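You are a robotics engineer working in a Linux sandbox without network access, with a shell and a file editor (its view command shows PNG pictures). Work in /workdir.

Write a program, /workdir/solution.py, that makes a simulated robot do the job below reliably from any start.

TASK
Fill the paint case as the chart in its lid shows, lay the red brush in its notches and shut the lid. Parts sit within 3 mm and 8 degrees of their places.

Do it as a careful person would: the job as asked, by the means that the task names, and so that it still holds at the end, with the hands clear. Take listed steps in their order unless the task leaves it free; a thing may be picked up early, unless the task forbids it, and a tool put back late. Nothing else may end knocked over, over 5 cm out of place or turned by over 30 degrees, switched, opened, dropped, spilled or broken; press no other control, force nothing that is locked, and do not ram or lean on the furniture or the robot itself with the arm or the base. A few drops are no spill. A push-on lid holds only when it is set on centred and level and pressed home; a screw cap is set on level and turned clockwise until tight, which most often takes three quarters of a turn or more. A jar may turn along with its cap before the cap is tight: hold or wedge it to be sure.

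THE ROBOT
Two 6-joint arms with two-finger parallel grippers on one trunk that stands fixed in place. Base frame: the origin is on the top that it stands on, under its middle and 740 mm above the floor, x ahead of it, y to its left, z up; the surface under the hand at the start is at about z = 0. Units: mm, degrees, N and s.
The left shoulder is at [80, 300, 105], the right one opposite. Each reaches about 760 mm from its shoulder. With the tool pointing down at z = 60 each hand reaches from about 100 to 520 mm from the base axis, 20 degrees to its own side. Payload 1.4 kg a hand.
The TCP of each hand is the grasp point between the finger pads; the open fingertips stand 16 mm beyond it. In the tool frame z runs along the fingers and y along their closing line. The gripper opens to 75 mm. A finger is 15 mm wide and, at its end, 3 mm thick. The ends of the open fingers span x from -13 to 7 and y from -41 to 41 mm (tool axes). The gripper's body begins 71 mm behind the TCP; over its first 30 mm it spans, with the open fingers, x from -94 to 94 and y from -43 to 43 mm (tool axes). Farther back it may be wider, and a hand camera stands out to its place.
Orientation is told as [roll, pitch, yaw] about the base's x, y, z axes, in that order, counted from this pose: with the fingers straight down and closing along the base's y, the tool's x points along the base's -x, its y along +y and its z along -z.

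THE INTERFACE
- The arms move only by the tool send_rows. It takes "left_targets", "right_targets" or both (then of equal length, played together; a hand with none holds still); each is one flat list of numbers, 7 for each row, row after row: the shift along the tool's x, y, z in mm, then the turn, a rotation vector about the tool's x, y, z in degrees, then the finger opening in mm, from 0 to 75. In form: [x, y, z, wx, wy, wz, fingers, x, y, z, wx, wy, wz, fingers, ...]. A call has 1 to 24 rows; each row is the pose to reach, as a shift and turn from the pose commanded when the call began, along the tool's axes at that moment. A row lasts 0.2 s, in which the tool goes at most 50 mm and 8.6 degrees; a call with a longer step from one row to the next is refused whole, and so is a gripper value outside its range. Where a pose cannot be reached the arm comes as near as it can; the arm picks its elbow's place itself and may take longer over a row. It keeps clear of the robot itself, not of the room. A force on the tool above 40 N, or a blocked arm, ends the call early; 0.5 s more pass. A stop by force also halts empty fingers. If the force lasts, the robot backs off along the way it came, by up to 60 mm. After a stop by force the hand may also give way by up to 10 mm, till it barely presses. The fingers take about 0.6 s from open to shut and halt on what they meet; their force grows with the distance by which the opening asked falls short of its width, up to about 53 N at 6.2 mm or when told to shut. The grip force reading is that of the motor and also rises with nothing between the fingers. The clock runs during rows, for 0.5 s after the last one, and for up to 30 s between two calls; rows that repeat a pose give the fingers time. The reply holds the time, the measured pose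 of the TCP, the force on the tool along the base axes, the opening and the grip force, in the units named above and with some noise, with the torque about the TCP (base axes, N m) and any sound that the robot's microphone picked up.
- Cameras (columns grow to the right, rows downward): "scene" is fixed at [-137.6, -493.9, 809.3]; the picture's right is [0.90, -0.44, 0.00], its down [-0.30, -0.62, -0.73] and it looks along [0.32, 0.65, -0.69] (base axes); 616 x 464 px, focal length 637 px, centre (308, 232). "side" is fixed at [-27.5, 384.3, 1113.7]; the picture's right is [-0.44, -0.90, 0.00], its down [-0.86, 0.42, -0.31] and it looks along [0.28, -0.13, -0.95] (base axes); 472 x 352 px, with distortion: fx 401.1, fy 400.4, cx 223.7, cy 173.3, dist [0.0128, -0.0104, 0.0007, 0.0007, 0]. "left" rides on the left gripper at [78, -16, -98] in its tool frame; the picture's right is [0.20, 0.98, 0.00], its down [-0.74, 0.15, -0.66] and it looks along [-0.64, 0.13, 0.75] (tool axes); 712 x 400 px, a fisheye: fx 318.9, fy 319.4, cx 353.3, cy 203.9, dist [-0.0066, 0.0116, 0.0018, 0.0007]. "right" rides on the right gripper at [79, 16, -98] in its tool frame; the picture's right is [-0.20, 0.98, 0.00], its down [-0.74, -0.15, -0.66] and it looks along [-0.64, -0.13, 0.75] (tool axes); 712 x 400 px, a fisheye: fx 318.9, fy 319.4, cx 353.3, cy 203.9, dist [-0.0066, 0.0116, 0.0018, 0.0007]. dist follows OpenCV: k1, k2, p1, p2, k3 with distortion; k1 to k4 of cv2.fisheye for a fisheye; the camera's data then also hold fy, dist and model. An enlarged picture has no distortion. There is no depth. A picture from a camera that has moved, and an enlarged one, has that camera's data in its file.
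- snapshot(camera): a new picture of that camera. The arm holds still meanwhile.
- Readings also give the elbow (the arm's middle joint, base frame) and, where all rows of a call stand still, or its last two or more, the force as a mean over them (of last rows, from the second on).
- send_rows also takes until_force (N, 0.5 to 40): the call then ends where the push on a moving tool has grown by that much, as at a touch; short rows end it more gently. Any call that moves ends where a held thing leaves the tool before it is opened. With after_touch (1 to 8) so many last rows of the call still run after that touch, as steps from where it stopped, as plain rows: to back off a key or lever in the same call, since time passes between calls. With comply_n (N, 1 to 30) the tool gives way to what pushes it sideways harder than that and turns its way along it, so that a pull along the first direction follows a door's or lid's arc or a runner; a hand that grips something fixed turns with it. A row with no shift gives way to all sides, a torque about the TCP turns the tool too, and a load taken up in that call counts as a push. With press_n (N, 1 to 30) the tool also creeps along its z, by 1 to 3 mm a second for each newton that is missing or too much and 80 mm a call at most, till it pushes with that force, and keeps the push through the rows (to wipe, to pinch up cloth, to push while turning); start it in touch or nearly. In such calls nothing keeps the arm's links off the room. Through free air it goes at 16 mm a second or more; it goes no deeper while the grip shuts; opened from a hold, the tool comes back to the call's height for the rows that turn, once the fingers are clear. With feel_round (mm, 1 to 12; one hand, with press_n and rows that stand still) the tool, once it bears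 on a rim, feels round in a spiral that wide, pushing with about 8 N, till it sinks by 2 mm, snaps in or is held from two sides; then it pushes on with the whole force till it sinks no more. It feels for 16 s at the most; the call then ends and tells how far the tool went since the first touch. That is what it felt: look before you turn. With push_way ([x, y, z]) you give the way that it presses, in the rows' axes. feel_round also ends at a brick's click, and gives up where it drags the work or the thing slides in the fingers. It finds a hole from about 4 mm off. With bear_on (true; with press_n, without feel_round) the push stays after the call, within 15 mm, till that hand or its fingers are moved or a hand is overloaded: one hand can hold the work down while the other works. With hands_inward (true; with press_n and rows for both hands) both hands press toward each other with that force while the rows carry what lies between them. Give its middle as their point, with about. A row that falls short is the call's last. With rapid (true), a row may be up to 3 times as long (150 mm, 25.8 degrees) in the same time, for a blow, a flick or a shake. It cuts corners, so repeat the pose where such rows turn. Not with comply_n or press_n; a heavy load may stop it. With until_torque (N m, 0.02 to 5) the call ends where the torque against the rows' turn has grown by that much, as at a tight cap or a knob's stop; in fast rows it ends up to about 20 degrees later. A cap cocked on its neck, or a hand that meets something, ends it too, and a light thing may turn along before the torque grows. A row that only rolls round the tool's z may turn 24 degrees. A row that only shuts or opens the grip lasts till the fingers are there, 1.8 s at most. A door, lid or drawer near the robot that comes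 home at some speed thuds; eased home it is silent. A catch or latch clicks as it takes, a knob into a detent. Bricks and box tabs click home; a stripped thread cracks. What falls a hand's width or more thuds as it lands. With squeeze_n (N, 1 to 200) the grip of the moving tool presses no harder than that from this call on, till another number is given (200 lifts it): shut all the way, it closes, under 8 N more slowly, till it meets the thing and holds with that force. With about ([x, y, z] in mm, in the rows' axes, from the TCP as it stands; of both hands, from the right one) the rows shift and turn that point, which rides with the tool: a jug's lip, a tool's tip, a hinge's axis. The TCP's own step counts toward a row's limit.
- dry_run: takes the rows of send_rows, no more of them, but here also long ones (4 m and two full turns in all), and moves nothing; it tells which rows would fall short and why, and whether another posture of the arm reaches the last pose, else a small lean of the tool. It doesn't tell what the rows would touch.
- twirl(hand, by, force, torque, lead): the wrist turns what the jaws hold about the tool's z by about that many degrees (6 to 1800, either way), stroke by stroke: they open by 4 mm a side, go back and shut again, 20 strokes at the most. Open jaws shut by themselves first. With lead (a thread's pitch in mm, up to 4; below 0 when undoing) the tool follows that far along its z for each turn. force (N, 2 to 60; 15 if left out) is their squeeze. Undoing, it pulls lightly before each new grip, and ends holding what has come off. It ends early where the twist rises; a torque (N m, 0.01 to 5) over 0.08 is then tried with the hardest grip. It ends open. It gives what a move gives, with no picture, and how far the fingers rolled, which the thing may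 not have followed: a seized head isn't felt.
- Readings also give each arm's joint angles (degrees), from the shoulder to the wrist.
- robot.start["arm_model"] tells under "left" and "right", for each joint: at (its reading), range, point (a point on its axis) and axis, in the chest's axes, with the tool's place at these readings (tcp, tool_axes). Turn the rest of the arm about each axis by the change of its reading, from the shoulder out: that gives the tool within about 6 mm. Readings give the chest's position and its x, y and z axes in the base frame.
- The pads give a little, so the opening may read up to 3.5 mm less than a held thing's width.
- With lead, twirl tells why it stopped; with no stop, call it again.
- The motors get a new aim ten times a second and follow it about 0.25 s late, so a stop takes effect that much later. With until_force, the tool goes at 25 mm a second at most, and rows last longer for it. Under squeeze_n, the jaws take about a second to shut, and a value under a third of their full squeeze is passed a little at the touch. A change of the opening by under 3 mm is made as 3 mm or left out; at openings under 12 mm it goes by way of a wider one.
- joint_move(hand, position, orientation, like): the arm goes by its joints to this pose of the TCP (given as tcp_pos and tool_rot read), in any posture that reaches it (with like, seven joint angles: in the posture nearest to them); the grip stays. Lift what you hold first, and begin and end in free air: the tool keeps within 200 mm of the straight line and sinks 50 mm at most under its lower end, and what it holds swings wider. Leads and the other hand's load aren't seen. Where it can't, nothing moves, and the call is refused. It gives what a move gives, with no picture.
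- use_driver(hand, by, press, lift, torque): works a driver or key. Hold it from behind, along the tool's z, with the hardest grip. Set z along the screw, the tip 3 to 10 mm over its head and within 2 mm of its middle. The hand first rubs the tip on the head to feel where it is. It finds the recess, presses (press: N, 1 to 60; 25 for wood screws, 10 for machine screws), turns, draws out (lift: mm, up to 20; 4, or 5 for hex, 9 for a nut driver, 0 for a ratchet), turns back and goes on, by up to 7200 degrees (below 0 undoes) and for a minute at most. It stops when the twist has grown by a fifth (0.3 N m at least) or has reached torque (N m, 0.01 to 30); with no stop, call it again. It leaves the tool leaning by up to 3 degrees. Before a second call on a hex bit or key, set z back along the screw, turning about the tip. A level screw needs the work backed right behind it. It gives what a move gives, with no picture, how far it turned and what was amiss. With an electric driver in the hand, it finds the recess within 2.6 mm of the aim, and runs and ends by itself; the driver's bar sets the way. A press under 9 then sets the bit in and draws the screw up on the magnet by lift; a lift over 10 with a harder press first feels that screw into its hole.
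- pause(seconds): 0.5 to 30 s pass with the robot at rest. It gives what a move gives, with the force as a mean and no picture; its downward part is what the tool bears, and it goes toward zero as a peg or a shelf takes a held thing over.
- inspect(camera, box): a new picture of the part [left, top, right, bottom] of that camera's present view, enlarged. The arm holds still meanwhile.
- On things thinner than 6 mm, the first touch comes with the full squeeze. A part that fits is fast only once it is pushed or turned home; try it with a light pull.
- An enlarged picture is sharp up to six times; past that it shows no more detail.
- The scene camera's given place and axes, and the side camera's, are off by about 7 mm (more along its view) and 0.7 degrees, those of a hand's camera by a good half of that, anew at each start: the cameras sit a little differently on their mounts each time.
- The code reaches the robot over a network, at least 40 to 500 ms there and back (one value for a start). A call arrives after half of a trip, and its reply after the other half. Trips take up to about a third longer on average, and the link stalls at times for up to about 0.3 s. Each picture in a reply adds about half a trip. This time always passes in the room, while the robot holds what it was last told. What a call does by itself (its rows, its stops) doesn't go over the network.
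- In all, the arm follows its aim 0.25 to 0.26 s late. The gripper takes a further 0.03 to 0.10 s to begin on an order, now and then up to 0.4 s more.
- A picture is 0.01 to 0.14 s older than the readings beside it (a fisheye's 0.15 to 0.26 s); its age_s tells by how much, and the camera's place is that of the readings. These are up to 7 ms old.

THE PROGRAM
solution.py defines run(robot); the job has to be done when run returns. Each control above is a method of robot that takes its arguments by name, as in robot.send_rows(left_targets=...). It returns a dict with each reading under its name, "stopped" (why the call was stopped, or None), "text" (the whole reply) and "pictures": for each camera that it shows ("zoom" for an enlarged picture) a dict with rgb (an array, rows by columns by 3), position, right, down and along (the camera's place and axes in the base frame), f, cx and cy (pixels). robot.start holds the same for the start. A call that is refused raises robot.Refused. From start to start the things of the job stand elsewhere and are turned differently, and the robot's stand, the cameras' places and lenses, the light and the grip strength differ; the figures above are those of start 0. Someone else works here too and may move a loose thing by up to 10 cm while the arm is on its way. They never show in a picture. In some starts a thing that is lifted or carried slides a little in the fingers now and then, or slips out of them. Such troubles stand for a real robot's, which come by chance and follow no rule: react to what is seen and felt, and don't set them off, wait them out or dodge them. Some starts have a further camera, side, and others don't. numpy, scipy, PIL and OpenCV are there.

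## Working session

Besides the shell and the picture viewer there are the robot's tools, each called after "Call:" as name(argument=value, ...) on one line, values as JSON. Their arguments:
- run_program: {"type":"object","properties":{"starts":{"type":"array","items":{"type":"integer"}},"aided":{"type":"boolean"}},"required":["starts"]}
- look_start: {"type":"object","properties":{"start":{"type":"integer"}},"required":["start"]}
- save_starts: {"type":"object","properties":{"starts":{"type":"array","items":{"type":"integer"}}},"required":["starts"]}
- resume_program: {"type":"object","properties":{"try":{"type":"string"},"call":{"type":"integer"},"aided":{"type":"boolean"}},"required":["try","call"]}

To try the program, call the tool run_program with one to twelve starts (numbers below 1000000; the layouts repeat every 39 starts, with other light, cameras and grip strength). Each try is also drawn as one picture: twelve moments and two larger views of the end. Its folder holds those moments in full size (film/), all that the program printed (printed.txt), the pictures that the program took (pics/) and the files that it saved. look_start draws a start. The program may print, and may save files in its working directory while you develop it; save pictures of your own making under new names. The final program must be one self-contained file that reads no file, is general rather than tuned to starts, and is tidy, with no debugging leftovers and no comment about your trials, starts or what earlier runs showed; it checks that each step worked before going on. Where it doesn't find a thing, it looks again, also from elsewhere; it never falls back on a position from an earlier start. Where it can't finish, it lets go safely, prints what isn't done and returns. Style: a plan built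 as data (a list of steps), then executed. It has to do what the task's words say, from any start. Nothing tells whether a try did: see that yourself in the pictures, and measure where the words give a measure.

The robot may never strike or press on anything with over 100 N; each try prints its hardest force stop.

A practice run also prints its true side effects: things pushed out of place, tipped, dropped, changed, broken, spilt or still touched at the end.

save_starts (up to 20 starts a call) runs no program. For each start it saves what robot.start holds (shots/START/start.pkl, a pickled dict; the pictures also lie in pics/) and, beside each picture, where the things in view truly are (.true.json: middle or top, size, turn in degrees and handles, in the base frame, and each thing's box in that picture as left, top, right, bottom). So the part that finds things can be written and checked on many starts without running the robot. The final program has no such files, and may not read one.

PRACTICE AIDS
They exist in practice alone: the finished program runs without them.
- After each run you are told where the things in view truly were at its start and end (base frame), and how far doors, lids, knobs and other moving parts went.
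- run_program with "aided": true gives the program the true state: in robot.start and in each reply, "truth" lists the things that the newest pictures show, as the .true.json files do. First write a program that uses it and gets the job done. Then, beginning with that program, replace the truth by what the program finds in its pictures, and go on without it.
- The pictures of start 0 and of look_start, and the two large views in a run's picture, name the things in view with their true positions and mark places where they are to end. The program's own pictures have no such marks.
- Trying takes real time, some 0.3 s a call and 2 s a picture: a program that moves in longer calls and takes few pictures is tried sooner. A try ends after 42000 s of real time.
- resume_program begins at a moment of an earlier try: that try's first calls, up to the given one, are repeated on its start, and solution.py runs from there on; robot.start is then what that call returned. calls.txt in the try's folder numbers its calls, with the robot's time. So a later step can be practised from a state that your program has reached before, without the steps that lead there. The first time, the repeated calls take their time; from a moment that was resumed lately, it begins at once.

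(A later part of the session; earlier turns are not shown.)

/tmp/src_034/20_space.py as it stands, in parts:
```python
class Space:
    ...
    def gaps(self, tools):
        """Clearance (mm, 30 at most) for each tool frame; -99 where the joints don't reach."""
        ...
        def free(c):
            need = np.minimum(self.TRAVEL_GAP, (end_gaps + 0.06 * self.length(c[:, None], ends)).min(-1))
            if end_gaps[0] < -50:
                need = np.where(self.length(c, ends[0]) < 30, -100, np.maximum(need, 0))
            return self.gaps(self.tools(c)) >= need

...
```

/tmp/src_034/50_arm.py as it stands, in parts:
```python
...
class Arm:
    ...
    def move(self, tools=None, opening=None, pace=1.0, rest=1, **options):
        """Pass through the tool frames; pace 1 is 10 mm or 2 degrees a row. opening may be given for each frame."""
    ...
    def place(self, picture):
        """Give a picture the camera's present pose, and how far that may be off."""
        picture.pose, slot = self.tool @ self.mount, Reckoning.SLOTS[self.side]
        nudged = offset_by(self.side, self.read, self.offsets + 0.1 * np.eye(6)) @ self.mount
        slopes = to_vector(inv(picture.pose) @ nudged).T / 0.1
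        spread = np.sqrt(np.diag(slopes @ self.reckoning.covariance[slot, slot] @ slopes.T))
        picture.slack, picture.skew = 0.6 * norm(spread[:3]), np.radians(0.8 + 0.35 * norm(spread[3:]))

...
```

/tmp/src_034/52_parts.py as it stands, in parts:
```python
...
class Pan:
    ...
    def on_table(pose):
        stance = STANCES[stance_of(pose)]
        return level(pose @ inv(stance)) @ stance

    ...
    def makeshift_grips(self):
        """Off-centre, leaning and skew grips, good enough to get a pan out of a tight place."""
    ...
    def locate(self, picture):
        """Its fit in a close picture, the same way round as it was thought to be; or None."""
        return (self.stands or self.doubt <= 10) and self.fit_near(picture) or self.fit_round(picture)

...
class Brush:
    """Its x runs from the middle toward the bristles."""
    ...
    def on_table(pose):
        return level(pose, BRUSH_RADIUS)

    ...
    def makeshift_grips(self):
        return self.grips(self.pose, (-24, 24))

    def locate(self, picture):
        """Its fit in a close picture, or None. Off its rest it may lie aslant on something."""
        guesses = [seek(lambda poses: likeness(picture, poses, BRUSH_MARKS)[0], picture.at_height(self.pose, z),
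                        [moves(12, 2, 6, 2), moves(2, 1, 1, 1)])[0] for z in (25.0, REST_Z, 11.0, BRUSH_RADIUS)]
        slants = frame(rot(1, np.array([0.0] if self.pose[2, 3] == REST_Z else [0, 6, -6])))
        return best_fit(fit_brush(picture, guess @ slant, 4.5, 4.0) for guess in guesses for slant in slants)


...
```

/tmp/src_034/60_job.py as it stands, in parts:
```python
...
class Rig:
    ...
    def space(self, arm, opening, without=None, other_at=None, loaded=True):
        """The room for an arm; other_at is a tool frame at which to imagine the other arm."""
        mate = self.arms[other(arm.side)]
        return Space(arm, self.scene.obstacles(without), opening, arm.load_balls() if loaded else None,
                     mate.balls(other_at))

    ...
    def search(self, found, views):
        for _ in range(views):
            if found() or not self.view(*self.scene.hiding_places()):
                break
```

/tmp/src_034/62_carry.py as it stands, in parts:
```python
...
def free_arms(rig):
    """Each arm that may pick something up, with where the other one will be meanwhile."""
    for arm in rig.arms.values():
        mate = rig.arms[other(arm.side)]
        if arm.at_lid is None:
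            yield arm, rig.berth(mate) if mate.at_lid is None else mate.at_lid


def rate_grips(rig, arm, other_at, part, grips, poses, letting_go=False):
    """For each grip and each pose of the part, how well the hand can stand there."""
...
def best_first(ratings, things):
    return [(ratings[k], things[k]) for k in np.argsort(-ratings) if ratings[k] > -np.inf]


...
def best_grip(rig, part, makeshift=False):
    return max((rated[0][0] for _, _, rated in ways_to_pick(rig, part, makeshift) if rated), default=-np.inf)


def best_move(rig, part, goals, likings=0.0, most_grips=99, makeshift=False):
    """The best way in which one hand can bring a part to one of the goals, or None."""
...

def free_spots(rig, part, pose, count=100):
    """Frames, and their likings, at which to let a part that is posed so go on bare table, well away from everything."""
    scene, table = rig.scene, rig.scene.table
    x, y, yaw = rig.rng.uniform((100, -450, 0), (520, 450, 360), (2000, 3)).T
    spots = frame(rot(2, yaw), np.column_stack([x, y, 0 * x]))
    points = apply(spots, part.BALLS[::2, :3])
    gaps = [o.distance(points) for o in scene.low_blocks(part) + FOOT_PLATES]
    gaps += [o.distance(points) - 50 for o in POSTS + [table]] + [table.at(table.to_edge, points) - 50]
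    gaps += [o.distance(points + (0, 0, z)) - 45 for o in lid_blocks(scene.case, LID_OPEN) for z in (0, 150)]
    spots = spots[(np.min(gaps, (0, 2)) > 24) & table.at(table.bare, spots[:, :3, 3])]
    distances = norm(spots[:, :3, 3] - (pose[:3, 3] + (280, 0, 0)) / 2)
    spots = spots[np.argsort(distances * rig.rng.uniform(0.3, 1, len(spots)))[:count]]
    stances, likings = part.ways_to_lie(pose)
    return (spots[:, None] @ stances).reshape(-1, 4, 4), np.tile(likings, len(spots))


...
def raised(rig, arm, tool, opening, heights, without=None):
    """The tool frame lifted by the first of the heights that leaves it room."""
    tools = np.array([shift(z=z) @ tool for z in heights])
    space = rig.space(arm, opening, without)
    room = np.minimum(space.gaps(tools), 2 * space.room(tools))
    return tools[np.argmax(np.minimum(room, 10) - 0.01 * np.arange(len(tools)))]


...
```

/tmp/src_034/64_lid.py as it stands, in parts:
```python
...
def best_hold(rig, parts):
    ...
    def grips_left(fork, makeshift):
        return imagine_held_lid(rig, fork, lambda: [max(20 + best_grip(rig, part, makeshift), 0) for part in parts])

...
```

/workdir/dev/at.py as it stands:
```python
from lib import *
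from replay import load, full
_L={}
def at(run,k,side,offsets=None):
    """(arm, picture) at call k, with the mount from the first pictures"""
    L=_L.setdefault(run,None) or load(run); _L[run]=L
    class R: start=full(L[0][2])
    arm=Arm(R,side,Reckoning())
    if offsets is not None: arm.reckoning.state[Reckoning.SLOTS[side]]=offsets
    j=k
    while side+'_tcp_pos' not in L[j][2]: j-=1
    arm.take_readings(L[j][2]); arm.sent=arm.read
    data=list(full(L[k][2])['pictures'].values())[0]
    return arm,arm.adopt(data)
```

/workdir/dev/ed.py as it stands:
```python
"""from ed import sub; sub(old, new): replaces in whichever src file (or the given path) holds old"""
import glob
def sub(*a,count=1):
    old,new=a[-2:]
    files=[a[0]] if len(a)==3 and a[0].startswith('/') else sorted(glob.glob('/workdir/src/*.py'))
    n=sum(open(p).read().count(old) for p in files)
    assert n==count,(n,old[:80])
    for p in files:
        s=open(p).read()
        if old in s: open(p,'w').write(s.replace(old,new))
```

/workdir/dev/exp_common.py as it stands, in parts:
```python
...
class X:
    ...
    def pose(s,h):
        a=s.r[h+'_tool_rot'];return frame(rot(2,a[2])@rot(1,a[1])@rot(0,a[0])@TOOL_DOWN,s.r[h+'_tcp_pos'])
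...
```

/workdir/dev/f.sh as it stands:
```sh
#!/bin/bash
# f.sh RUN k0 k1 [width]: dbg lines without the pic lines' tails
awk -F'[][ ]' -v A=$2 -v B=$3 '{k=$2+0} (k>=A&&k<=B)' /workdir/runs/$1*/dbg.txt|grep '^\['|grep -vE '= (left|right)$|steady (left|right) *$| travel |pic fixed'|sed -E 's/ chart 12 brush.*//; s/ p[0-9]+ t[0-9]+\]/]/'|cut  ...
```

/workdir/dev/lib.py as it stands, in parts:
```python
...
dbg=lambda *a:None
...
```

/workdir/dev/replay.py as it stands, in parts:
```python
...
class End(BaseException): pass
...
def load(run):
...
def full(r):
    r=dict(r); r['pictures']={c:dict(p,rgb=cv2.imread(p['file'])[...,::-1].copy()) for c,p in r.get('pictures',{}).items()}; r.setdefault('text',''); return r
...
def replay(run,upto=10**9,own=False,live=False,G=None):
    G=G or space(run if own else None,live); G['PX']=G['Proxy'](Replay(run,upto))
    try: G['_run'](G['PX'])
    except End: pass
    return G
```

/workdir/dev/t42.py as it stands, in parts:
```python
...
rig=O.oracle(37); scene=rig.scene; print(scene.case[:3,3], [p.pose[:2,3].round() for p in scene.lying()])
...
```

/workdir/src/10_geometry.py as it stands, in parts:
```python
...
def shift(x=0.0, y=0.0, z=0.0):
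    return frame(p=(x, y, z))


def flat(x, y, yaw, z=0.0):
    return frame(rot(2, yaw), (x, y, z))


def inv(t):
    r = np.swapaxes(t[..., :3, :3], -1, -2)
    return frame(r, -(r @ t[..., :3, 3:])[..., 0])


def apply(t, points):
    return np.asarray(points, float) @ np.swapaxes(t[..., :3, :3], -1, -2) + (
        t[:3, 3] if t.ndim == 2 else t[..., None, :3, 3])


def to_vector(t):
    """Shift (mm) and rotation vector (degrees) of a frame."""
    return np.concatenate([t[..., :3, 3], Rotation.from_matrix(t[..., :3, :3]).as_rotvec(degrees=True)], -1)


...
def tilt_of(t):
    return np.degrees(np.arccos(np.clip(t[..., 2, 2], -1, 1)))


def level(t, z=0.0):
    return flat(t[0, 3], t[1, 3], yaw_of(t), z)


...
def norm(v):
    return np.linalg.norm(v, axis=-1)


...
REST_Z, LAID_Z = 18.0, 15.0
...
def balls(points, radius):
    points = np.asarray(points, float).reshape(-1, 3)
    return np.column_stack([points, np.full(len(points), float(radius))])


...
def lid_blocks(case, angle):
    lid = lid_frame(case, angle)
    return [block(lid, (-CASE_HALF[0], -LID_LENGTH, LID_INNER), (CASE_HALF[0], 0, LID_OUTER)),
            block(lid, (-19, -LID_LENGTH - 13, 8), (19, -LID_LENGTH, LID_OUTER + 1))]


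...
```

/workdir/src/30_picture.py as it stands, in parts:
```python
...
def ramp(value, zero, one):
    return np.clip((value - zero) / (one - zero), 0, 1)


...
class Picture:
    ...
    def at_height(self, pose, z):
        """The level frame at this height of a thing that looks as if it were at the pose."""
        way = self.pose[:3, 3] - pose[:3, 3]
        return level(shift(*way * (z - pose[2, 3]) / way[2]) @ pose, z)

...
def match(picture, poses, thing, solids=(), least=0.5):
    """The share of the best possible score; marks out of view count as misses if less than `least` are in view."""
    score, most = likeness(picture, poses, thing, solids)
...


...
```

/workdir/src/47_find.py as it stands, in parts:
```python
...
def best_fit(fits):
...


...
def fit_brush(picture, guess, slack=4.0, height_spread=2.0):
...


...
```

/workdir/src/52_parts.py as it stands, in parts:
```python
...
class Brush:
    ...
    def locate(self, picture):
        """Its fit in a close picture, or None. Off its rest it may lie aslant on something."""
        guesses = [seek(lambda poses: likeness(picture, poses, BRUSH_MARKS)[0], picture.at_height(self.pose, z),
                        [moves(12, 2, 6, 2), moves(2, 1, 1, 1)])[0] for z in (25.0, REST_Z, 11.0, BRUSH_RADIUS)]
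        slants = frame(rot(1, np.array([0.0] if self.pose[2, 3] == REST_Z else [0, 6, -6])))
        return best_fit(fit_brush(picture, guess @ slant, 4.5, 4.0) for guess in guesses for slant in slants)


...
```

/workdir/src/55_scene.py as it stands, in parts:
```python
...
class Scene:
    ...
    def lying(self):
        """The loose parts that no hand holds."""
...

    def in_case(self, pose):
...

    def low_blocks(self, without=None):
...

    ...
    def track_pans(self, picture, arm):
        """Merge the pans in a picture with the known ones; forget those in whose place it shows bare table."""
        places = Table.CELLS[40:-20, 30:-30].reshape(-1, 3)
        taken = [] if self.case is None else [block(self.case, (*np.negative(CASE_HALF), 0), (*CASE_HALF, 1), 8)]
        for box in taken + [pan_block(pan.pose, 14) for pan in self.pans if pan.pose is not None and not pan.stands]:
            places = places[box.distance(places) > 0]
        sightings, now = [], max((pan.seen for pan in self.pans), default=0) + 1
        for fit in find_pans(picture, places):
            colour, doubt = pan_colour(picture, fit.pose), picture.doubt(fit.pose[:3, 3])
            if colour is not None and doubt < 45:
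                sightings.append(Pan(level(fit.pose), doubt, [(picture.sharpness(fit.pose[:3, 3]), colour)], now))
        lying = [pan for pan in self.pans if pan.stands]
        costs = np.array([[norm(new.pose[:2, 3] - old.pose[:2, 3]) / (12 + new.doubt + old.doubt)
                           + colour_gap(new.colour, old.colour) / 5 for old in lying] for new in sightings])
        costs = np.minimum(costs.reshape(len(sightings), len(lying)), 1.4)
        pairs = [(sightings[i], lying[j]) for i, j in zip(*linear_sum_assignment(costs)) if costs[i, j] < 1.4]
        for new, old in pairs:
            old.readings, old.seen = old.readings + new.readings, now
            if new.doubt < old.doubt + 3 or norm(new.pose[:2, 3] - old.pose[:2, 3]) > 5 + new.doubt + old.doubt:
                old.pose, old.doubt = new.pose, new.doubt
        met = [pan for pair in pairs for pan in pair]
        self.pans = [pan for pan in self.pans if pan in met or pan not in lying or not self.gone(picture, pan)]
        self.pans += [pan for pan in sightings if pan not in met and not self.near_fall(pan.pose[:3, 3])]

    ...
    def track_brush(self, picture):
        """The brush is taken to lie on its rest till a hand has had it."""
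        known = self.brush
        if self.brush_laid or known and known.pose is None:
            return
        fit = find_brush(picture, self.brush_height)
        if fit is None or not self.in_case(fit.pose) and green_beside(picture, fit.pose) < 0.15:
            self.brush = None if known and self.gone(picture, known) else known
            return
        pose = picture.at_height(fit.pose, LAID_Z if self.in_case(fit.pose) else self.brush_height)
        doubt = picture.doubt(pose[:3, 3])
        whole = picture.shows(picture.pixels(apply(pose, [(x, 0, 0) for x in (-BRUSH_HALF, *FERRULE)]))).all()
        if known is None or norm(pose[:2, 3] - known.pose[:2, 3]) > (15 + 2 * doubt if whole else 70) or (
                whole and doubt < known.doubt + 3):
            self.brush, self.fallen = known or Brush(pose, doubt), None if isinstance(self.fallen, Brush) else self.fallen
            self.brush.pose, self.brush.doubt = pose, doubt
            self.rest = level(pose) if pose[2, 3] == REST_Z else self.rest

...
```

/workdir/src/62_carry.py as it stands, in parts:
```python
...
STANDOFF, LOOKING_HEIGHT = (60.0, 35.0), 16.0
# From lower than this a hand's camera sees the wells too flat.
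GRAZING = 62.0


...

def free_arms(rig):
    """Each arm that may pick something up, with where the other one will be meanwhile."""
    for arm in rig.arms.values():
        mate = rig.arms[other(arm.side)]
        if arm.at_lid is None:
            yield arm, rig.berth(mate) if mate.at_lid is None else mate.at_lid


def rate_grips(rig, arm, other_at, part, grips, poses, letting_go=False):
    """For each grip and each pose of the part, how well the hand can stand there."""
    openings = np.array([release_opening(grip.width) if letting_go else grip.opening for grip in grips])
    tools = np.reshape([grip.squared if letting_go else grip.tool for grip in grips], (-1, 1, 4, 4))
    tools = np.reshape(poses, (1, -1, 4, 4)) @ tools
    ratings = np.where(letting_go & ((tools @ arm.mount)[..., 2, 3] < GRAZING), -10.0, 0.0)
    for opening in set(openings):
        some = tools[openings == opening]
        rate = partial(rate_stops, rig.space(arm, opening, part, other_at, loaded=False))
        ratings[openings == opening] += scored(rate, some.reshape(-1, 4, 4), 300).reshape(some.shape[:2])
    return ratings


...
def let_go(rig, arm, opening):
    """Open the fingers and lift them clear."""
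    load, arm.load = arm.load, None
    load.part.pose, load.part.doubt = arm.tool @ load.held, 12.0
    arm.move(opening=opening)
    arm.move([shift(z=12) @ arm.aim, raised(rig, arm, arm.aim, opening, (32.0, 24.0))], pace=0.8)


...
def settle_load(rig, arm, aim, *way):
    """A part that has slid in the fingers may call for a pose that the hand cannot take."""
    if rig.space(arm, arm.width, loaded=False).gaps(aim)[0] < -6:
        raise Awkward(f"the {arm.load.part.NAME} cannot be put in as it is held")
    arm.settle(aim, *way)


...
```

```bash
cd /workdir/dev; export OMP_NUM_THREADS=1; grep -n -A32 '^def fit_edges' ../src/30_picture.py; cat > t56.py <<'E'
from lib import *
from replay import load
from at import at
import glob,re,sys
for d in sorted(glob.glob('/workdir/runs/03[34]*/dbg.txt')):
    m=re.search(r'/0*(\d+)_start(\d+)',d); run=m[1]+'_'+m[2]; L=None; cur=None
    for l in open(d).read().split('\n'):
        k=re.match(r'\[(\d+) ',l)
        if not k: continue
        k=int(k[1])
        p=re.search(r'pick brush\((\S+) (\S+) (\S+) y(\S+) .*Move\(\S+ (\w+) w9 \(.*? t(\d+)\)',l)
        if p: cur=dict(p=p,slip=[])
        if not cur: continue
        c=re.search(r' close \[([^\]]*)\] \[([^\]]*)\]',l)
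        if c and 'k' not in cur: cur['k']=k; cur['close']=np.array(c[1].split(),float); cur['off']=np.array(c[2].split(),float)
        if 'set_down' in l or ' pick pan' in l: cur=None; continue
        s=re.search(r'brush off \[([^\]]*)\] held \[([^\]]*)\]',l)
        if s: cur['last']=float(s[1].split()[0]); cur.setdefault('held',[]).append(float(s[2].split()[0]))
        if ' laid ' in l and 'last' in cur:
            L=L or load(run); T={t['name']:t for t in L[k][2].get('truth',[])}
            c=T['paint case']; t=T['watercolour brush']; C=flat(*c['centre'][:2],c['yaw'])@shift(0,-2); tx=apply(inv(C),t['centre'])[0]
            p=cur['p']; arm,pic=at(run,cur['k'],p[5],cur['off'])
            arm.reckoning.covariance*=0.02; arm.place(pic)
            z=float(p[3]); z={4:4.5,15:15.0}.get(int(z),REST_Z if abs(z-REST_Z)<1.1 else z)
            b=Brush(flat(float(p[1]),float(p[2]),float(p[4]),z),5); free=b.locate(pic)
            out=''
            if free:
              for sp in (1.0,):
                lv=fit_brush(pic,pic.at_height(level(free.pose,free.pose[2,3]),z),4.5,sp)
                out+=' level %s'%(None if lv is None else '%.2f %s'%(lv.share,to_vector(inv(free.pose)@lv.pose)[[0,2,4]].round(1)))
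              print(run,cur['k'],'z',z,'pitch',p[6],'camz %.0f'%pic.pose[2,3],'err %.1f'%(tx-cur['last']),'dheld %.1f'%(cur['held'][-1]-cur['held'][0]),'free %.2f z%.1f t%.1f'%(free.share,free.pose[2,3]-z,tilt_of(free.pose)),out)
            cur=None
E
python t56.py
```

```text
266:def fit_edges(picture, guess, edges_from, reaches, spread, prior=None):
267-    """Move a thing (base frame) till its edges lie on the picture's, held to the prior within the spread."""
268-    pose = inv(picture.pose) @ guess
269-    prior = pose if prior is None else inv(picture.pose) @ prior
270-    stiffness = np.diag(1 / np.square(spread))
271-    probes = from_vector(np.eye(6) * 0.01)
272-    for reach in reaches:
273-        edges = edges_from(inv(pose)[:3, 3])
274-        found, normal, weight = find_edges(picture, pose, edges, reach)
275-        shown = ~np.isnan(weight)
276-        points, found, normal, weight = edges[shown, :3], found[shown], normal[shown], weight[shown]
277-        scale = max(0.7, reach / 2.5)
278-
279-        def misses(p):
280-            return ((picture.project(apply(p, points)) - found) * normal).sum(-1)
281-
282-        for _ in range(3):
283-            miss = misses(pose)
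284-            slopes = (misses(pose @ probes) - miss).T / 0.01
285-            w = weight / (1 + (miss / scale) ** 2) ** 2 / scale ** 2
286-            information = slopes.T @ (slopes * w[:, None]) + stiffness
287-            pull = slopes.T @ (w * miss) + stiffness @ to_vector(inv(prior) @ pose)
288-            pose = pose @ from_vector(-np.linalg.solve(information, pull))
289-    return Fit(picture.pose @ pose, weight @ (np.abs(misses(pose)) < 1.2), len(points), np.linalg.inv(information))
33_113 499 z 18.0 pitch 20 camz 112 err -1.3 dheld -0.1 free 0.80 z0.5 t0.6  level 0.78 [-1.6  1.   0.1]
33_115 492 z 18.0 pitch 26 camz 102 err -0.9 dheld 0.0 free 0.88 z-0.4 t0.1  level 0.86 [ 0.2  0.2 -0.1]
33_46 525 z 18.0 pitch 30 camz 88 err 7.5 dheld -1.7 free 0.70 z-9.3 t0.9  level 0.63 [8.7 7.5 0.4]
33_46 561 z 15.0 pitch 20 camz 109 err 1.1 dheld 0.0 free 0.82 z1.4 t1.3  level 0.81 [ 0.5 -0.2 -1. ]
33_60 542 z 4.5 pitch 10 camz 117 err -1.3 dheld -0.1 free 0.83 z-0.1 t1.2  level 0.84 [ 0.2 -0.6 -0.6]
33_65 526 z 18.0 pitch 26 camz 159 err 1.3 dheld 0.0 free 0.99 z-1.5 t0.7  level 0.98 [-0.1  0.  -0.3]
33_83 525 z 18.0 pitch 30 camz 94 err -0.8 dheld -0.1 free 0.76 z3.4 t0.8  level 0.70 [ 2.8 -1.3  0.3]
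33_83 552 z 15.0 pitch 0 camz 144 err 0.9 dheld 0.0 free 0.85 z-5.9 t6.0  level 0.80 [-0.2  5.8 -6. ]
33_92 484 z 18.0 pitch 0 camz 139 err -0.6 dheld 0.0 free 0.95 z-0.1 t0.5  level 0.93 [ 0.1  0.1 -0.3]
34_100 550 z 4.5 pitch 30 camz 77 err 0.2 dheld -0.1 free 0.82 z-2.5 t0.8  level 0.81 [ 1.2  1.1 -0.4]
34_117 437 z 4.5 pitch 0 camz 130 err -0.4 dheld 0.1 free 0.94 z2.4 t1.2  level 0.93 [-0.4 -0.5  1. ]
34_118 522 z 18.0 pitch 30 camz 92 err 2.3 dheld -0.1 free 0.83 z-4.2 t0.8  level 0.63 [ 3.8  3.5 -0.8]
34_118 557 z 15.0 pitch 10 camz 128 err -2.3 dheld 0.1 free 0.86 z1.0 t0.3  level 0.86 [-0.1 -0.4 -0.2]
34_119 456 z 18.0 pitch 20 camz 122 err -1.1 dheld -0.8 free 0.89 z-1.1 t1.9  level 0.80 [-0.7  1.2  1.6]
34_120 602 z 18.0 pitch 20 camz 113 err 1.2 dheld 0.0 free 0.72 z-2.2 t0.1  level 0.80 [ 1.1  1.3 -0.4]
34_125 444 z 18.0 pitch 10 camz 154 err -0.8 dheld -0.1 free 0.98 z1.1 t1.0  level 1.00 [-0.1 -0.2  0.6]
34_126 523 z 18.0 pitch 0 camz 143 err 0.3 dheld 0.0 free 0.96 z1.1 t0.5  level 0.96 [-0.1 -0.3  0.3]
34_127 458 z 18.0 pitch 20 camz 111 err -1.3 dheld 0.1 free 0.87 z-1.2 t0.0  level 0.86 [ 0.3  0.3 -0.2]
34_134 649 z 4.5 pitch 30 camz 81 err 3.0 dheld 0.0 free 0.79 z1.0 t0.3  level 0.81 [-2.1 -1.8  0.8]
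34_134 681 z 15.0 pitch 30 camz 89 err 4.9 dheld 0.3 free 0.78 z0.5 t4.3  level 0.71 [ 5.2  1.3 -3.9]
34_134 733 z 4.5 pitch 30 camz 82 err 2.0 dheld -1.0 free 0.90 z-0.9 t1.6  level 0.82 [ 2.1  1.1 -1. ]
```

```bash
cd /workdir/dev; cat > /tmp/e1.py <<'E'
from ed import sub
sub('''# From lower than this a hand's camera sees the wells too flat.
GRAZING = 62.0
''','''# Between these heights a hand's camera comes to see the wells, and what it holds, too flat.
STEEP, GRAZING = 92.0, 52.0
''')
sub('''    ratings = np.where(letting_go & ((tools @ arm.mount)[..., 2, 3] < GRAZING), -10.0, 0.0)
''','''    ratings = -15.0 * letting_go * ramp((tools @ arm.mount)[..., 2, 3], STEEP, GRAZING)
''')
sub('''    if rig.space(arm, arm.width, loaded=False).gaps(aim)[0] < -6:
''','''    if rig.space(arm, arm.width, loaded=False).gaps(aim)[0] < -6 or (aim @ arm.mount)[2, 3] < GRAZING - 5:
''')
sub('''    """Open the fingers and lift them clear."""
    load, arm.load = arm.load, None
    load.part.pose, load.part.doubt = arm.tool @ load.held, 12.0
    arm.move(opening=opening)
    arm.move([shift(z=12) @ arm.aim, raised(rig, arm, arm.aim, opening, (32.0, 24.0))], pace=0.8)
''','''    """Stop pushing sideways, since the freed hand would swing that way; open the fingers and lift them clear."""
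    push = (arm.aim - arm.tool)[:3, 3] * (1, 1, 0)
    if norm(push) > 1.2:
        arm.move(shift(*-push) @ arm.aim, pace=0.3)
    load, arm.load = arm.load, None
    load.part.pose, load.part.doubt = arm.tool @ load.held, 12.0
    arm.move(opening=opening)
    clear, wide = raised(rig, arm, arm.aim, opening, (32.0, 24.0)), opening + 16
    wide = wide if rig.space(arm, wide).gaps(clear)[0] > 4 else opening
    arm.move([shift(z=14) @ arm.aim, clear], [opening, wide], pace=0.8)
''')
sub('''        """Its fit in a close picture, or None. Off its rest it may lie aslant on something."""
''','''        """Its fit in a close picture, or None. Off its rest it may lie aslant on something.

        Seen end on, its distance shows poorly, so a level fit at the height at which it was is preferred.
        """
''')
sub('''        return best_fit(fit_brush(picture, guess @ slant, 4.5, 4.0) for guess in guesses for slant in slants)
''','''        free = best_fit(fit_brush(picture, guess @ slant, 4.5, 4.0) for guess in guesses for slant in slants)
        if free is None:
            return None
        fit = fit_brush(picture, picture.at_height(level(free.pose, free.pose[2, 3]), self.pose[2, 3]), 4.5, 1.0)
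        return fit if fit and fit.share > free.share - 0.12 else free
''')
sub('''        pose = picture.at_height(fit.pose, LAID_Z if self.in_case(fit.pose) else self.brush_height)
''','''        if known and self.in_case(known.pose) and self.in_case(fit.pose):
            return
        pose = picture.at_height(fit.pose, LAID_Z if self.in_case(fit.pose) else self.brush_height)
''')
sub('''        """The brush is taken to lie on its rest till a hand has had it."""''',
'''        """The brush is taken to lie on its rest till a hand has had it. In the case it shows well only from close by."""''')
sub('''            if colour is not None and doubt < 45:
''','''            if colour is not None and doubt < 45 and not self.in_case(fit.pose):
''')
E
PYTHONPATH=. python /tmp/e1.py; cd ..; for s in 118 119 120 127 100 117 125; do echo == $s; grep -E '!!|STOP' runs/034_start$s/dbg.txt | cut -c1-150 | head -20; done
```

```text
== 118
[60 p32 t137]    !! Moved the pan was not where it had been
[299 p105 t606]    !! Setback the pan does not sit in its well
[543 p198 t1029]    !! Setback the brush does not lie right in its notches
[548 p201 t1038]   !! Setback the brush does not lie right in its notches
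== 119
[211 p82 t481]    !! Setback the pan does not sit in its well
[245 p96 t555]   !! Moved the pan was not where it had been
[477 p182 t978]    !! Setback the brush does not lie right in its notches
== 120
[113 p47 t246]   !! Awkward something is still out of reach behind the lid
[220 p81 t464]   !! Awkward the pan did not go into its well
== 127
[64 p32 t146]    !! Moved the pan was not where it had been
[451 p172 t846]   !! Moved the brush was not where it had been
== 100
[42 p27 t82]    !! Moved the pan was not where it had been
== 117
== 125
```

```bash
cd /workdir; dev/f.sh 034_start118 285 306 130 | grep -vE ' pic |look_where'; echo; dev/f.sh 034_start119 198 216 130 | grep -vE ' pic |look_where'; echo; dev/f.sh 034_start120 14 222 130 | grep -vE ' pic |look_where|colour|close|down'
```

```text
[286]   gaps [0.8 0.8] h 24.7 pan [-0.   0.4 24.9  0.1  0.6 -0.7] held [ 3.8  0.2 24.1] 
[288]   gaps [ 0.5 -0.7] h 3.7 pan [ 0.  -1.3  5.9  3.5  5.1  0.1] held [ 4.2  0.2 23.6] 
[290]   gaps [3.9 2.5] h 4.5 pan [-3.2  1.9  7.3  4.7  6.2 -0.1] held [ 4.1  0.2 23.7] 
[294]   gaps [-0.6  0.4] h -1.9 pan [ 1.3 -0.2  1.3  5.2  7.2 -0.1] held [ 4.1  0.2 23.7] sunk
[296]   gaps [-1.1  1. ] h -4.4 pan [ 1.5  0.5 -4.2  0.3  0.7  0.2] held [ 4.1  0.2 23.7] sunk
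[296]   let_go left 48.0 
[298]   confirm_seat left pan(357 -75 7 y-177 t1) 4
[299]    lodged 4 [-2.4  0.7  1.1  0.7  9.  -0.4]
[299]    !! Setback the pan does not sit in its well
[301] attempt fill well 5 of the back row
[301]  view 165 0.9
[303]  confirm_seat left pan(361 -76 7 y-177 t9) 4
[304]   lodged 4 [ 0.2  0.7 -1.5  0.3 -2.  -0.2]
[304] attempt fill well 6 of the back row
[304]  pick pan(372 219 0 y37 t0) Move(17.6 left w36 (-5 0 23 y-0 t30) ->(324 -78 6 y3 t0))

[201]   gaps [1.1 3.2] h 25.8 pan [-1.1 -2.3 25.8 -0.2 -0.1 -1.7] held [ 9.4  0.1 22.5] 
[203]   gaps [3.3 4.5] h 6.9 pan [-2.7 -3.9  9.5 -4.2  5.9 -0.1] held [ 9.3  0.  22.4] 
[206]   gaps [0.7 0.2] h -0.7 pan [ 0.2  0.3  2.  -4.6  6.3  0.7] held [ 9.3  0.  22.4] sunk
[208]   gaps [1.  0.2] h -5.3 pan [-0.5  0.3 -4.8 -0.9  1.1  0.1] held [ 9.3  0.  22.4] sunk
[208]   let_go right 48.0 
[210]   confirm_seat right pan(257 69 6 y-125 t1) 3
[211]    lodged 2 [-2.3  0.1 -0.7 -0.   0.1  0.3]
[211]    lodged 3 [-3.8 -0.2  1.1 -0.7  8.9  1.9]
[211]    !! Setback the pan does not sit in its well
[213] attempt fill well 4 of the back row
[213]  view 165 0.9
[215]  confirm_seat right pan(259 72 7 y-123 t9) 3
[216]   lodged 3 [-0.5  0.4 -0.6  0.2  0.9  0.3]
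[216] attempt fill well 5 of the back row
[216]  pick pan(478 452 0 y137 t0) Move(21.7 left w36 (5 -0 24 y-0 t20) ->(238 41 6 y55 t0))

[24] attempt let both hands sight the case
[24]  view 4 [right]
[26] attempt find the pans and the brush
[26]  view
[28]  view
[30]  view
[32]  view
[34]  view
[36]  view
[38]  view
[40]  view
[42]  view
[44]  view
[46] attempt see how much room there is
[46]  look_round [  +17] 5
[46]   view 8
[48]   view 8 
[48] attempt fetch out pans from behind the lid
[48]  best_hold [pan(499 -51 0 y73 t0)] = Fork(left -104,-163 f-1 [-37.   0.]>[-25.   0.] end 55 r52) (7s cpu)
[48]  take_lid Fork(left -104,-163 f-1 [-37.   0.]>[-25.   0.] end 55 r52)
[56]   turn_lid Fork(left -104,-163 f-1 [-37.   0.]>[-25.   0.] end 55 r52) 95.0 
[59]   lid width 28.1
[59]   turn_lid Fork(left -104,-163 f-1 [-37.   0.]>[-25.   0.] end 55 r52) 55.0 
[64]   lid width 22.1
[64]  view 260 0.9
[66]  move_aside pan(491 -53 0 y73 t0) = Move(22.5 right w36 (-5 0 24 y180 t20) ->(146 -158 0 y26 t0))
[66]  put_aside pan(491 -53 0 y73 t0) Move(22.5 right w36 (-5 0 24 y180 t20) ->(146 -158 0 y26 t0))
[66]   pick pan(491 -53 0 y73 t0) Move(22.5 right w36 (-5 0 24 y180 t20) ->(146 -158 0 y26 t0))
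[81]    let_go right 51.0 
[84]  move_aside pan(510 61 0 y30 t0) 
[87]  leave_lid_open Fork(left -104,-163 f-1 [-37.   0.]>[-25.   0.] end 55 r52)
[87]   turn_lid Fork(left -104,-163 f-1 [-37.   0.]>[-25.   0.] end 55 r52) 112.0 
[92] attempt fill well 1 of the back row
[92]  look_round [] 2 
[92]  clear_behind_lid [pan(510 61 0 y30 t0)]
[92]   best_hold [pan(510 61 0 y30 t0)] = Fork(right 104,-163 f-1 [-37.  30.]>[-25.   0.] end 55 r50) (7s cpu)
[92]   take_lid Fork(right 104,-163 f-1 [-37.  30.]>[-25.   0.] end 55 r50)
[100]    turn_lid Fork(right 104,-163 f-1 [-37.  30.]>[-25.   0.] end 55 r50) 95.0 
[103]    lid width 18.5
[103]    turn_lid Fork(right 104,-163 f-1 [-37.  30.]>[-25.   0.] end 55 r50) 55.0 
[108]    lid width 18.3
[108]   move_aside pan(510 61 0 y30 t0) 
[108]   leave_lid_open Fork(right 104,-163 f-1 [-37.  30.]>[-25.   0.] end 55 r50)
[108]    turn_lid Fork(right 104,-163 f-1 [-37.  30.]>[-25.   0.] end 55 r50) 112.0 
[113]   !! Awkward something is still out of reach behind the lid
[113]  move_aside pan(510 61 0 y30 t0) -inf 
[113]  view
[115]  view
[117]  look_round [] 2 
[117]  move_aside pan(510 61 0 y30 t0) -inf 
[117]  clear_behind_lid [pan(510 61 0 y30 t0)]
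[117]   best_hold [pan(510 61 0 y30 t0)] = Fork(right 104,-163 f-1 [-37.  30.]>[-25.   0.] end 55 r50) (7s cpu)
[117]   take_lid Fork(right 104,-163 f-1 [-37.  30.]>[-25.   0.] end 55 r50)
[124]    turn_lid Fork(right 104,-163 f-1 [-37.  30.]>[-25.   0.] end 55 r50) 95.0 
[127]    lid width 18.1
[127]    turn_lid Fork(right 104,-163 f-1 [-37.  30.]>[-25.   0.] end 55 r50) 55.0 
[132]    lid width 18.4
[132]   move_aside pan(515 66 0 y31 t0) = Move(20.2 left w24 (0 5 24 y90 t20) ->(223 367 0 y49 t0))
[132]   put_aside pan(515 66 0 y31 t0) Move(20.2 left w24 (0 5 24 y90 t20) ->(223 367 0 y49 t0))
[132]    pick pan(515 66 0 y31 t0) Move(20.2 left w24 (0 5 24 y90 t20) ->(223 367 0 y49 t0))
[146]       load 0.73/103 slipped 0.74/103 [ 0.1 -1.6  1.6 -0.7  0.3  0.1]
[149]     let_go left 39.1 
[155]   leave_lid_open Fork(right 104,-163 f-1 [-37.  30.]>[-25.   0.] end 55 r50)
[155]    turn_lid Fork(right 104,-163 f-1 [-37.  30.]>[-25.   0.] end 55 r50) 112.0 
[160]  pick pan(217 362 0 y50 t0) Move(24.1 left w36 (3 0 24 y180 t20) ->(382 168 6 y88 t0))
[169]  seat_pan left 0
[174]     load 0.39/122 slipped 0.73/120 [  2.3  -0.3   2.3  -0.3 -11.5  -0.6]
[174]   gaps [1.6 2.1] h 23.5 pan [  1.    1.5  25.6  -0.3 -10.9  -0.3] held [-1.7  0.3 21.3] 
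[176]     load 0.61/119 slipped 0.71/119 [ 0.8 -0.   2.4 -0.1  1.   0.1]
[176]   gaps [5.  2.1] h 8.6 pan [ 4.2  1.6 10.9  4.  -5.   0.7] held [-0.6  0.3 19.1] 
[178]     load 0.72/119 slipped 0.76/119 [ 0.  -0.  -0.2 -0.1 -0.4 -0.1]
[178]   gaps [2.9 3.3] h 4.7 pan [ 2.2  2.7  7.3  4.5 -6.  -0. ] held [-0.4  0.3 18.8] 
[182]   gaps [0.3 3. ] h -1.4 pan [-0.4  2.3  1.8  5.7 -6.9  0.1] held [-0.4  0.3 18.8] sunk
[184]   gaps [0.3 0.4] h -1.0 pan [-0.5 -0.3  2.4  6.1 -7.1  0. ] held [-0.4  0.3 18.8] sunk
[186]   gaps [0.3 0.4] h -1.1 pan [-0.3 -0.1 -0.6  0.7 -1.5  0.2] held [-0.4  0.3 18.8] sunk
[188]     load 0.79/119 slipped 0.80/119 [ 0.3  0.   0.4 -0.  -0.6  0.1]
[188]   gaps [-0.1 -1.2] h 10.4 pan [-0.8 -1.7 10.8  0.2 -1.2  0.3] held [-0.2  0.3 18.8] 
[190]     load 0.71/119 slipped 0.72/119 [ 0.   0.1  0.   0.  -0.  -0. ]
[190]   gaps [3.8 2.1] h 3.4 pan [ 3.1  1.6  5.9  4.4 -5.2  0.3] held [-0.5  0.2 19. ] 
[194]   gaps [0.2 0.5] h -1.4 pan [-0.5 -0.1  1.5  5.  -6.1  0.2] held [-0.5  0.2 19. ] sunk
[197]   gaps [0.4 0.5] h -1.4 pan [-0.2  0.1 -0.8  0.4 -2.1  0.4] held [-0.5  0.2 19. ] sunk
[199]     load 0.79/120 slipped 0.81/119 [ 0.4  0.   0.7 -0.  -0.4  0.1]
[199]   gaps [ 1.  -0.4] h 9.8 pan [ 0.4 -0.9 10.2 -0.1 -1.7  0.1] held [-0.1  0.3 18.6] 
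[201]     load 0.71/119 slipped 0.71/119 [ 0.1  0.   0.2 -0.1 -0.2 -0.1]
[201]   gaps [2.6 2.5] h 3.7 pan [ 1.9  1.9  6.3  4.6 -5.8  0.2] held [-0.4  0.2 18.8] 
[205]   gaps [0.3 0.5] h -1.3 pan [-0.5 -0.   1.7  5.1 -6.7  0.3] held [-0.4  0.2 18.8] sunk
[208]   gaps [0.5 0.6] h -1.2 pan [ 0.   0.  -0.5  1.  -1.9 -0.2] held [-0.4  0.2 18.8] sunk
[210]     load 0.80/119 slipped 0.81/119 [ 0.3 -0.1  0.3 -0.2 -0.5  0.1]
[210]   gaps [0.6 0.4] h 10.1 pan [ 0.1 -0.1 10.5  0.5 -1.4 -0.1] held [-0.3  0.3 18.8] 
[212]     load 0.73/119 slipped 0.73/119 [ 0.   0.   0.1  0.  -0.  -0.1]
[212]   gaps [3.4 2.4] h 5.1 pan [ 2.7  1.9  7.6  4.3 -5.1  0.2] held [-0.5  0.2 18.9] 
[216]   gaps [0.2 0.5] h -1.3 pan [-0.5 -0.1  1.5  4.9 -6.2  0.3] held [-0.5  0.2 18.9] sunk
[219]   gaps [0.6 0.4] h -1.3 pan [-0.2  0.1 -0.6  0.9 -2.1  0.7] held [-0.5  0.2 18.9] sunk
[220]   !! Awkward the pan did not go into its well
[222] attempt fill well 1 of the back row
```

```bash
cd /workdir; cat src/64_lid.py; cd dev; cat > t57.py <<'E'
from replay import *
import pickle
G=space('34_120'); 
class Stop(BaseException): pass
n=[0]; ma=G['move_aside']
def hook(rig,part,*a,**k):
    r=ma(rig,part,*a,**k)
    if len(G['PX'].log)>100:
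        import numpy as np
        sc=rig.scene
        print('lid',sc.lid,'r',r, 'best',G['best_grip'](rig,part),G['best_grip'](rig,part,True))
        for arm,other_at in G['free_arms'](rig):
            grips=part.grips(part.pose)+part.makeshift_grips()
            tools=part.pose@np.array([g.tool for g in grips])
            sp=rig.space(arm,40,part,other_at,loaded=False)
            room=sp.room(tools); gaps=sp.gaps(tools)
            ok=room>4
            print(arm.side,'room ok',ok.sum(),'best gap',gaps[ok].max() if ok.any() else None)
            Sp=G['Space']
            for name,obs in (('low',sc.low_blocks(part)),('lid',sc.lid_blocks()),('table',[sc.table])):
                g=Sp(arm,obs,40).gaps(tools); print('  ',name,g[ok].max().round(1), (g[ok]>2).sum())
            g=Sp(arm,[],40,None,rig.arms[G['other'](arm.side)].balls(other_at)).gaps(tools); print('   mate',g[ok].max().round(1),(g[ok]>2).sum())
        print([G['short'](p) for p in sc.lying()])
        raise End()
    return r
G['move_aside']=hook
replay('34_120',G=G)
E
OMP_NUM_THREADS=1 timeout 550 python t57.py
```

```text
# ---------------------------------------------------------------------------
# Turning the lid
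# ---------------------------------------------------------------------------

OVERLAP, PLAY, LET_DOWN = 17.0, 9.0, -4.0
# Frames on the lid's rim, with y pointing inward, at which it may be taken; each with its liking.
BRINKS = [(shift(x, -LID_LENGTH, LID_INNER), 0.0) for x in (-104, -90, -50, 50, 90, 104)] + [
    (flat(side * CASE_HALF[0], 25 - LID_LENGTH, 90 * side, LID_INNER), -10.0) for side in (-1, 1)]


def fork_frame(brink, flip, skew, slant, angle):
    """The tool frame, in the case's, and the opening that put the lid's brink between the fingers.

    The fingers are tipped out of the lid's plane by skew, and turned sideways by slant. Over the last degrees
    the lower one stays above the case's rim and slides out from under the lid; angles below 0 draw it on.
    """
    edge = lid_frame(HERE, max(angle, 0)) @ brink
    axes, thick, skew = edge @ frame(rot(0, -skew)), LID_OUTER - LID_INNER, np.radians(skew)
    lean = max(0.1, -np.tan(skew))
    play = min(PLAY, 11 / lean)
    depth = max(OVERLAP, 12 + play * lean) + thick * max(0.0, -np.sin(skew))
    outer = play + max(thick * np.cos(skew), thick / np.cos(skew) + depth * np.tan(skew))
    inner = max(min(0.0, depth * np.tan(skew)) - PLAY * ramp(angle, 80, LID_OPEN), outer - 3 - OPEN)
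    opening, tip = min(OPEN, outer - inner), apply(axes, (0, depth, inner))
    if tip[2] < TRAY_Z + 4:
        tip = apply(axes, (0, (TRAY_Z + 4 - edge[2, 3]) / axes[2, 1], 0)) + 3 * min(angle, 0) * edge[:3, 1]
    r = axes[:3, :3] @ rot(2, slant) @ rot(0, -90) @ rot(2, 90 + 90 * flip)
    return frame(r, tip + axes[:3, 2] * opening / 2) @ shift(z=-TIP_Z), opening


@dataclass
class Fork:
    """A way to turn the lid with its brink loosely between the open fingers, so that it can neither fall nor slam.

    first and last are the fingers' skew and slant with the lid open and at the angle end.
    """
    arm: Arm
    brink: np.ndarray
    flip: int
    first: np.ndarray
    last: np.ndarray
    end: float
    rating: float

    def at(self, angle):
        skew, slant = self.last + (self.first - self.last) * ramp(angle, max(self.end, 0), LID_OPEN)
        return fork_frame(self.brink, self.flip, skew, slant, angle)

    def sweep(self, case, start, end, step):
        angles = np.linspace(start, end, int(abs(end - start) / step) + 2)
        tools, openings = zip(*map(self.at, angles))
        return angles, case @ np.array(tools), np.array(openings)

    def drawn_back(self, case, angle, distance):
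        skew = self.first[0] if angle == LID_OPEN else self.last[0]
        way = fork_frame(self.brink, self.flip, skew, 0, angle)[0][:3, 2]
        return case @ shift(*-distance * way) @ self.at(angle)[0]


def lid_shell(case, angle):
    """The lid as a hollow tray with its tab."""
    lid, (x, y) = lid_frame(case, max(angle, 0)), (CASE_HALF[0], -LID_LENGTH)
    return [block(lid, low, high) for low, high in (
        ((-x, y, 13), (x, 0, LID_OUTER)), ((-x, y, LID_INNER), (x, y + 7, LID_OUTER)),
        ((-x, y, LID_INNER), (7 - x, 0, LID_OUTER)), ((x - 7, y, LID_INNER), (x, 0, LID_OUTER)),
        ((-19, y - 13, 8), (19, y, LID_OUTER + 1)))]


def rate_fork_frames(rig, arm, space, angle, tools, openings):
    """How well a hand can stand at these frames with the lid at the angle; -inf if not at all."""
    room = space.room(tools)
    gaps = np.full(len(tools), -99.0)
    gaps[room > 4] = space.gaps(shift(z=8 * (angle < 20)) @ tools[room > 4])
    for k in np.flatnonzero(gaps > 2):
        gaps[k] = min(gaps[k], 8 + Space(arm, lid_shell(rig.scene.case, angle), openings[k]).gaps(tools[k])[0])
    return np.where(gaps > 2, np.minimum(gaps, 12) + 0.4 * np.minimum(room, 14), -np.inf)


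def ways_to_fork(rig, end, sides=tuple(SIDE)):
    """Forks that can turn the lid from open to the angle, best first."""
    scene, found = rig.scene, []
    slants = range(-60, 61, 15)
    starts = grid((-47, -37, -24, -12, 0), slants)
    ends = grid([skew for skew in (-25, -12, 0, 15, 30, 37, 45, 55) if 30 <= skew + max(end, 0) <= 75], slants)
    for side in sides:
        arm, mate = rig.arms[side], rig.arms[other(side)]
        space = Space(arm, scene.low_blocks() + [scene.table], OPEN, None, mate.balls(rig.berth(mate)))

        def best(brink, flip, options, angle):
            tools, openings = zip(*(fork_frame(brink, flip, *option, angle) for option in options))
            tools = scene.case @ np.array(tools)
            ratings = rate_fork_frames(rig, arm, space, angle, tools, openings) - 2 * space.dislike(tools)
            return best_first(ratings - 0.06 * np.abs(options[:, 1]) - (options[:, 0] / 40) ** 6, options)[:2]

        for (brink, liking), flip in itertools.product(BRINKS, (-1, 1)):
            firsts = best(brink, flip, starts, LID_OPEN)
            for (a, first), (b, last) in itertools.product(firsts, best(brink, flip, ends, end) if firsts else []):
                fork = Fork(arm, brink, flip, first, last, end, a + b + liking)
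                stops = [(LID_OPEN, fork.drawn_back(scene.case, LID_OPEN, 40), OPEN),
                         *list(zip(*fork.sweep(scene.case, LID_OPEN, end, 14)))[1:-1]]
                fork.rating += min(rate_fork_frames(rig, arm, space, angle, tool[None], [opening])[0]
                                   for angle, tool, opening in stops)
                if fork.rating > -np.inf:
                    found.append(fork)
                    break
    return sorted(found, key=lambda fork: -fork.rating)


def take_lid(rig, fork):
    """Put the fingers round the open lid's edge and ease it forward."""
    arm, scene, case = fork.arm, rig.scene, rig.scene.case
    rig.park(rig.arms[other(arm.side)])
    rig.travel(arm, fork.drawn_back(case, LID_OPEN, 40), OPEN, wary=True)
    rig.glance(arm)
    if shifted(case, scene.case):
        raise Moved("the case")
    arm.follow([fork.drawn_back(scene.case, LID_OPEN, distance) for distance in (33, 16, 0)], [OPEN] * 3, 1)
    for angle in (95.0, fork.end):
        turn_lid(rig, fork, angle)
        if angle > 20 and not feels_lid(arm):
            arm.spoilt.append(scene.case @ fork.at(LID_OPEN)[0])
            if angle == fork.end:
                arm.at_lid, scene.lid = None, LID_OPEN
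            raise Setback("the lid is not between the fingers")


def turn_lid(rig, fork, angle):
    arm, scene = fork.arm, rig.scene
    angles, tools, openings = fork.sweep(scene.case, scene.lid, angle, 2.0)
    reached = -1
    try:
        arm.follow(tools, openings, 10)
    except Setback:
        reached = np.argmin(norm(tools[:, :3, 3] - arm.tool[:3, 3]))
        raise
    finally:
        arm.at_lid, scene.lid = tools[reached], max(angles[reached], 0)


def feels_lid(arm):
    """Whether the lid is between the fingers."""
    opening = arm.opening
    arm.move(opening=0, squeeze_n=4)
    width = arm.width
    arm.move(opening=opening)
    dbg('lid width', width)  #D
    return width > 8


def leave_lid_open(rig, fork):
    arm, scene = fork.arm, rig.scene
    if arm.at_lid is not None:
        try:
            turn_lid(rig, fork, LID_OPEN)
        finally:
            arm.at_lid, scene.lid = None, LID_OPEN
        arm.move([fork.drawn_back(scene.case, LID_OPEN, distance) for distance in (0, 40)], OPEN)
        rig.glance(arm)


def imagine_held_lid(rig, fork, question):
    """The answer to a question about the scene, if the lid were held by this fork."""
    fork.arm.at_lid, rig.scene.lid = rig.scene.case @ fork.at(fork.end)[0], fork.end
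    try:
        return question()
    finally:
        fork.arm.at_lid, rig.scene.lid = None, LID_OPEN


def best_hold(rig, parts):
    """The fork that leaves the other hand the best grips on parts behind the lid, or None."""
    def grips_left(fork, makeshift):
        return imagine_held_lid(rig, fork, lambda: [max(20 + best_grip(rig, part, makeshift), 0) for part in parts])

    kinds = [ways_to_fork(rig, angle, [side]) for side, angle in itertools.product(SIDE, (55.0, 30.0))]
    best, best_rating = None, -np.inf
    for makeshift, most in ((False, None), (True, 3)):
        for fork in (fork for forks in kinds for fork in forks[:most]):
            grips = grips_left(fork, makeshift)
            rating = sum(grips) + 0.03 * fork.end + 0.5 * (fork.rating - 48)
            if any(grips) and rating > best_rating:
                best, best_rating = fork, rating
        if best_rating > 20 * len(parts):
            break
    return best
lid 55.0 r None best 7.060138219886998 7.760138219886998
left room ok 242 best gap 7.295252845790198
   low 7.4 118
   lid 7.4 44
   table 7.4 106
   mate 7.3 80
['pan(313 -328 0 y158 t0)', 'pan(194 179 0 y73 t0)', 'pan(388 259 0 y35 t0)', 'pan(577 -73 0 y-2 t0)', 'pan(147 -158 0 y27 t0)', 'pan(100 -94 0 y95 t0)', 'pan(142 264 0 y54 t0)', 'pan(268 276 0 y53 t0)', 'pan(301 335 0 y14 t0)', 'pan(185 -246 0 y153 t0)', 'pan(215 434 0 y75 t0)', 'pan(510 61 0 y30 t0)', 'pan(267 291 0 y62 t0)', 'brush(410 -146 18 y-94 t0)']
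```

```bash
cd /workdir/dev; cat > /tmp/e2.py <<'E'
from ed import sub
sub('''    if part.tumbled:
        return best_move(rig, part, *free_spots(rig, part, part.pose, 40))
    spots, likings = free_spots(rig, part, part.pose)
    if goals is not None:
        grips, onward = part.grips(part.on_table(part.pose)), np.full(len(spots), -np.inf)
        for arm, other_at in free_arms(rig):
            ratings = rate_grips(rig, arm, other_at, part, grips, goals, letting_go=True).max(1)
            for rating, grip in best_first(ratings + [grip.liking for grip in grips], grips)[:8]:
                onward = np.maximum(onward, rating + rate_grips(rig, arm, other_at, part, [grip], spots)[0])
        spots, likings = spots[onward > least], 1.5 * onward[onward > least]
    return best_move(rig, part, spots, likings, 6, makeshift=best_grip(rig, part) < 4)
''','''    if part.tumbled:
        return best_move(rig, part, *free_spots(rig, part, part.pose, 40))
    for count in (100, 800) if least == -np.inf else (100,):
        spots, likings = free_spots(rig, part, part.pose, count)
        if goals is not None:
            onward = rate_onward(rig, part, spots, goals)
            spots, likings = spots[onward > least], 1.5 * onward[onward > least]
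        if move := best_move(rig, part, spots, likings, 6, makeshift=best_grip(rig, part) < 4):
            return move
    return None
''')
sub('''def move_aside(rig, part, goals=None, least=-np.inf):
''','''def rate_onward(rig, part, spots, goals):
    """For each spot, the rating of the best move from there to one of the goals."""
    grips, onward = part.grips(part.on_table(part.pose)), np.full(len(spots), -np.inf)
    for arm, other_at in free_arms(rig):
        ratings = rate_grips(rig, arm, other_at, part, grips, goals, letting_go=True).max(1)
        for rating, grip in best_first(ratings + [grip.liking for grip in grips], grips)[:8]:
            onward = np.maximum(onward, rating + rate_grips(rig, arm, other_at, part, [grip], spots)[0])
    return onward


def move_aside(rig, part, goals=None, least=-np.inf):
''')
sub('''def free_spots(rig, part, pose, count=100):''','''def free_spots(rig, part, pose, count):''')
sub('''(520, 450, 360), (2000, 3)).T''','''(520, 450, 360), (1200 + 8 * count, 3)).T''')
E
PYTHONPATH=. python /tmp/e2.py; cat > t58.py <<'E'
from replay import *
import glob
G=space('34_120'); 
ma=G['move_aside']
def hook(rig,part,*a,**k):
    if len(G['PX'].log)>100:
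        exec(open('/workdir/src/62_carry.py').read(),G)
        for n in range(4):
            t=time.time(); print(len(G['free_spots'](rig,part,part.pose,800)[0]),G['short'](G['move_aside'](rig,part)),time.time()-t)
        raise End()
    return ma(rig,part,*a,**k)
G['move_aside']=hook
replay('34_120',G=G)
E
OMP_NUM_THREADS=1 timeout 550 python t58.py
```

```text
800 Move(17.1 left w24 (0 5 24 y90 t20) ->(363 392 0 y78 t0)) 0.38695859909057617
800 Move(18.4 left w24 (0 5 24 y90 t20) ->(201 242 0 y159 t0)) 0.4622209072113037
800 Move(17.4 left w24 (0 5 24 y90 t20) ->(348 300 0 y140 t0)) 0.4272587299346924
800 Move(17.1 left w24 (0 5 24 y90 t20) ->(375 323 0 y16 t0)) 0.4528985023498535
```

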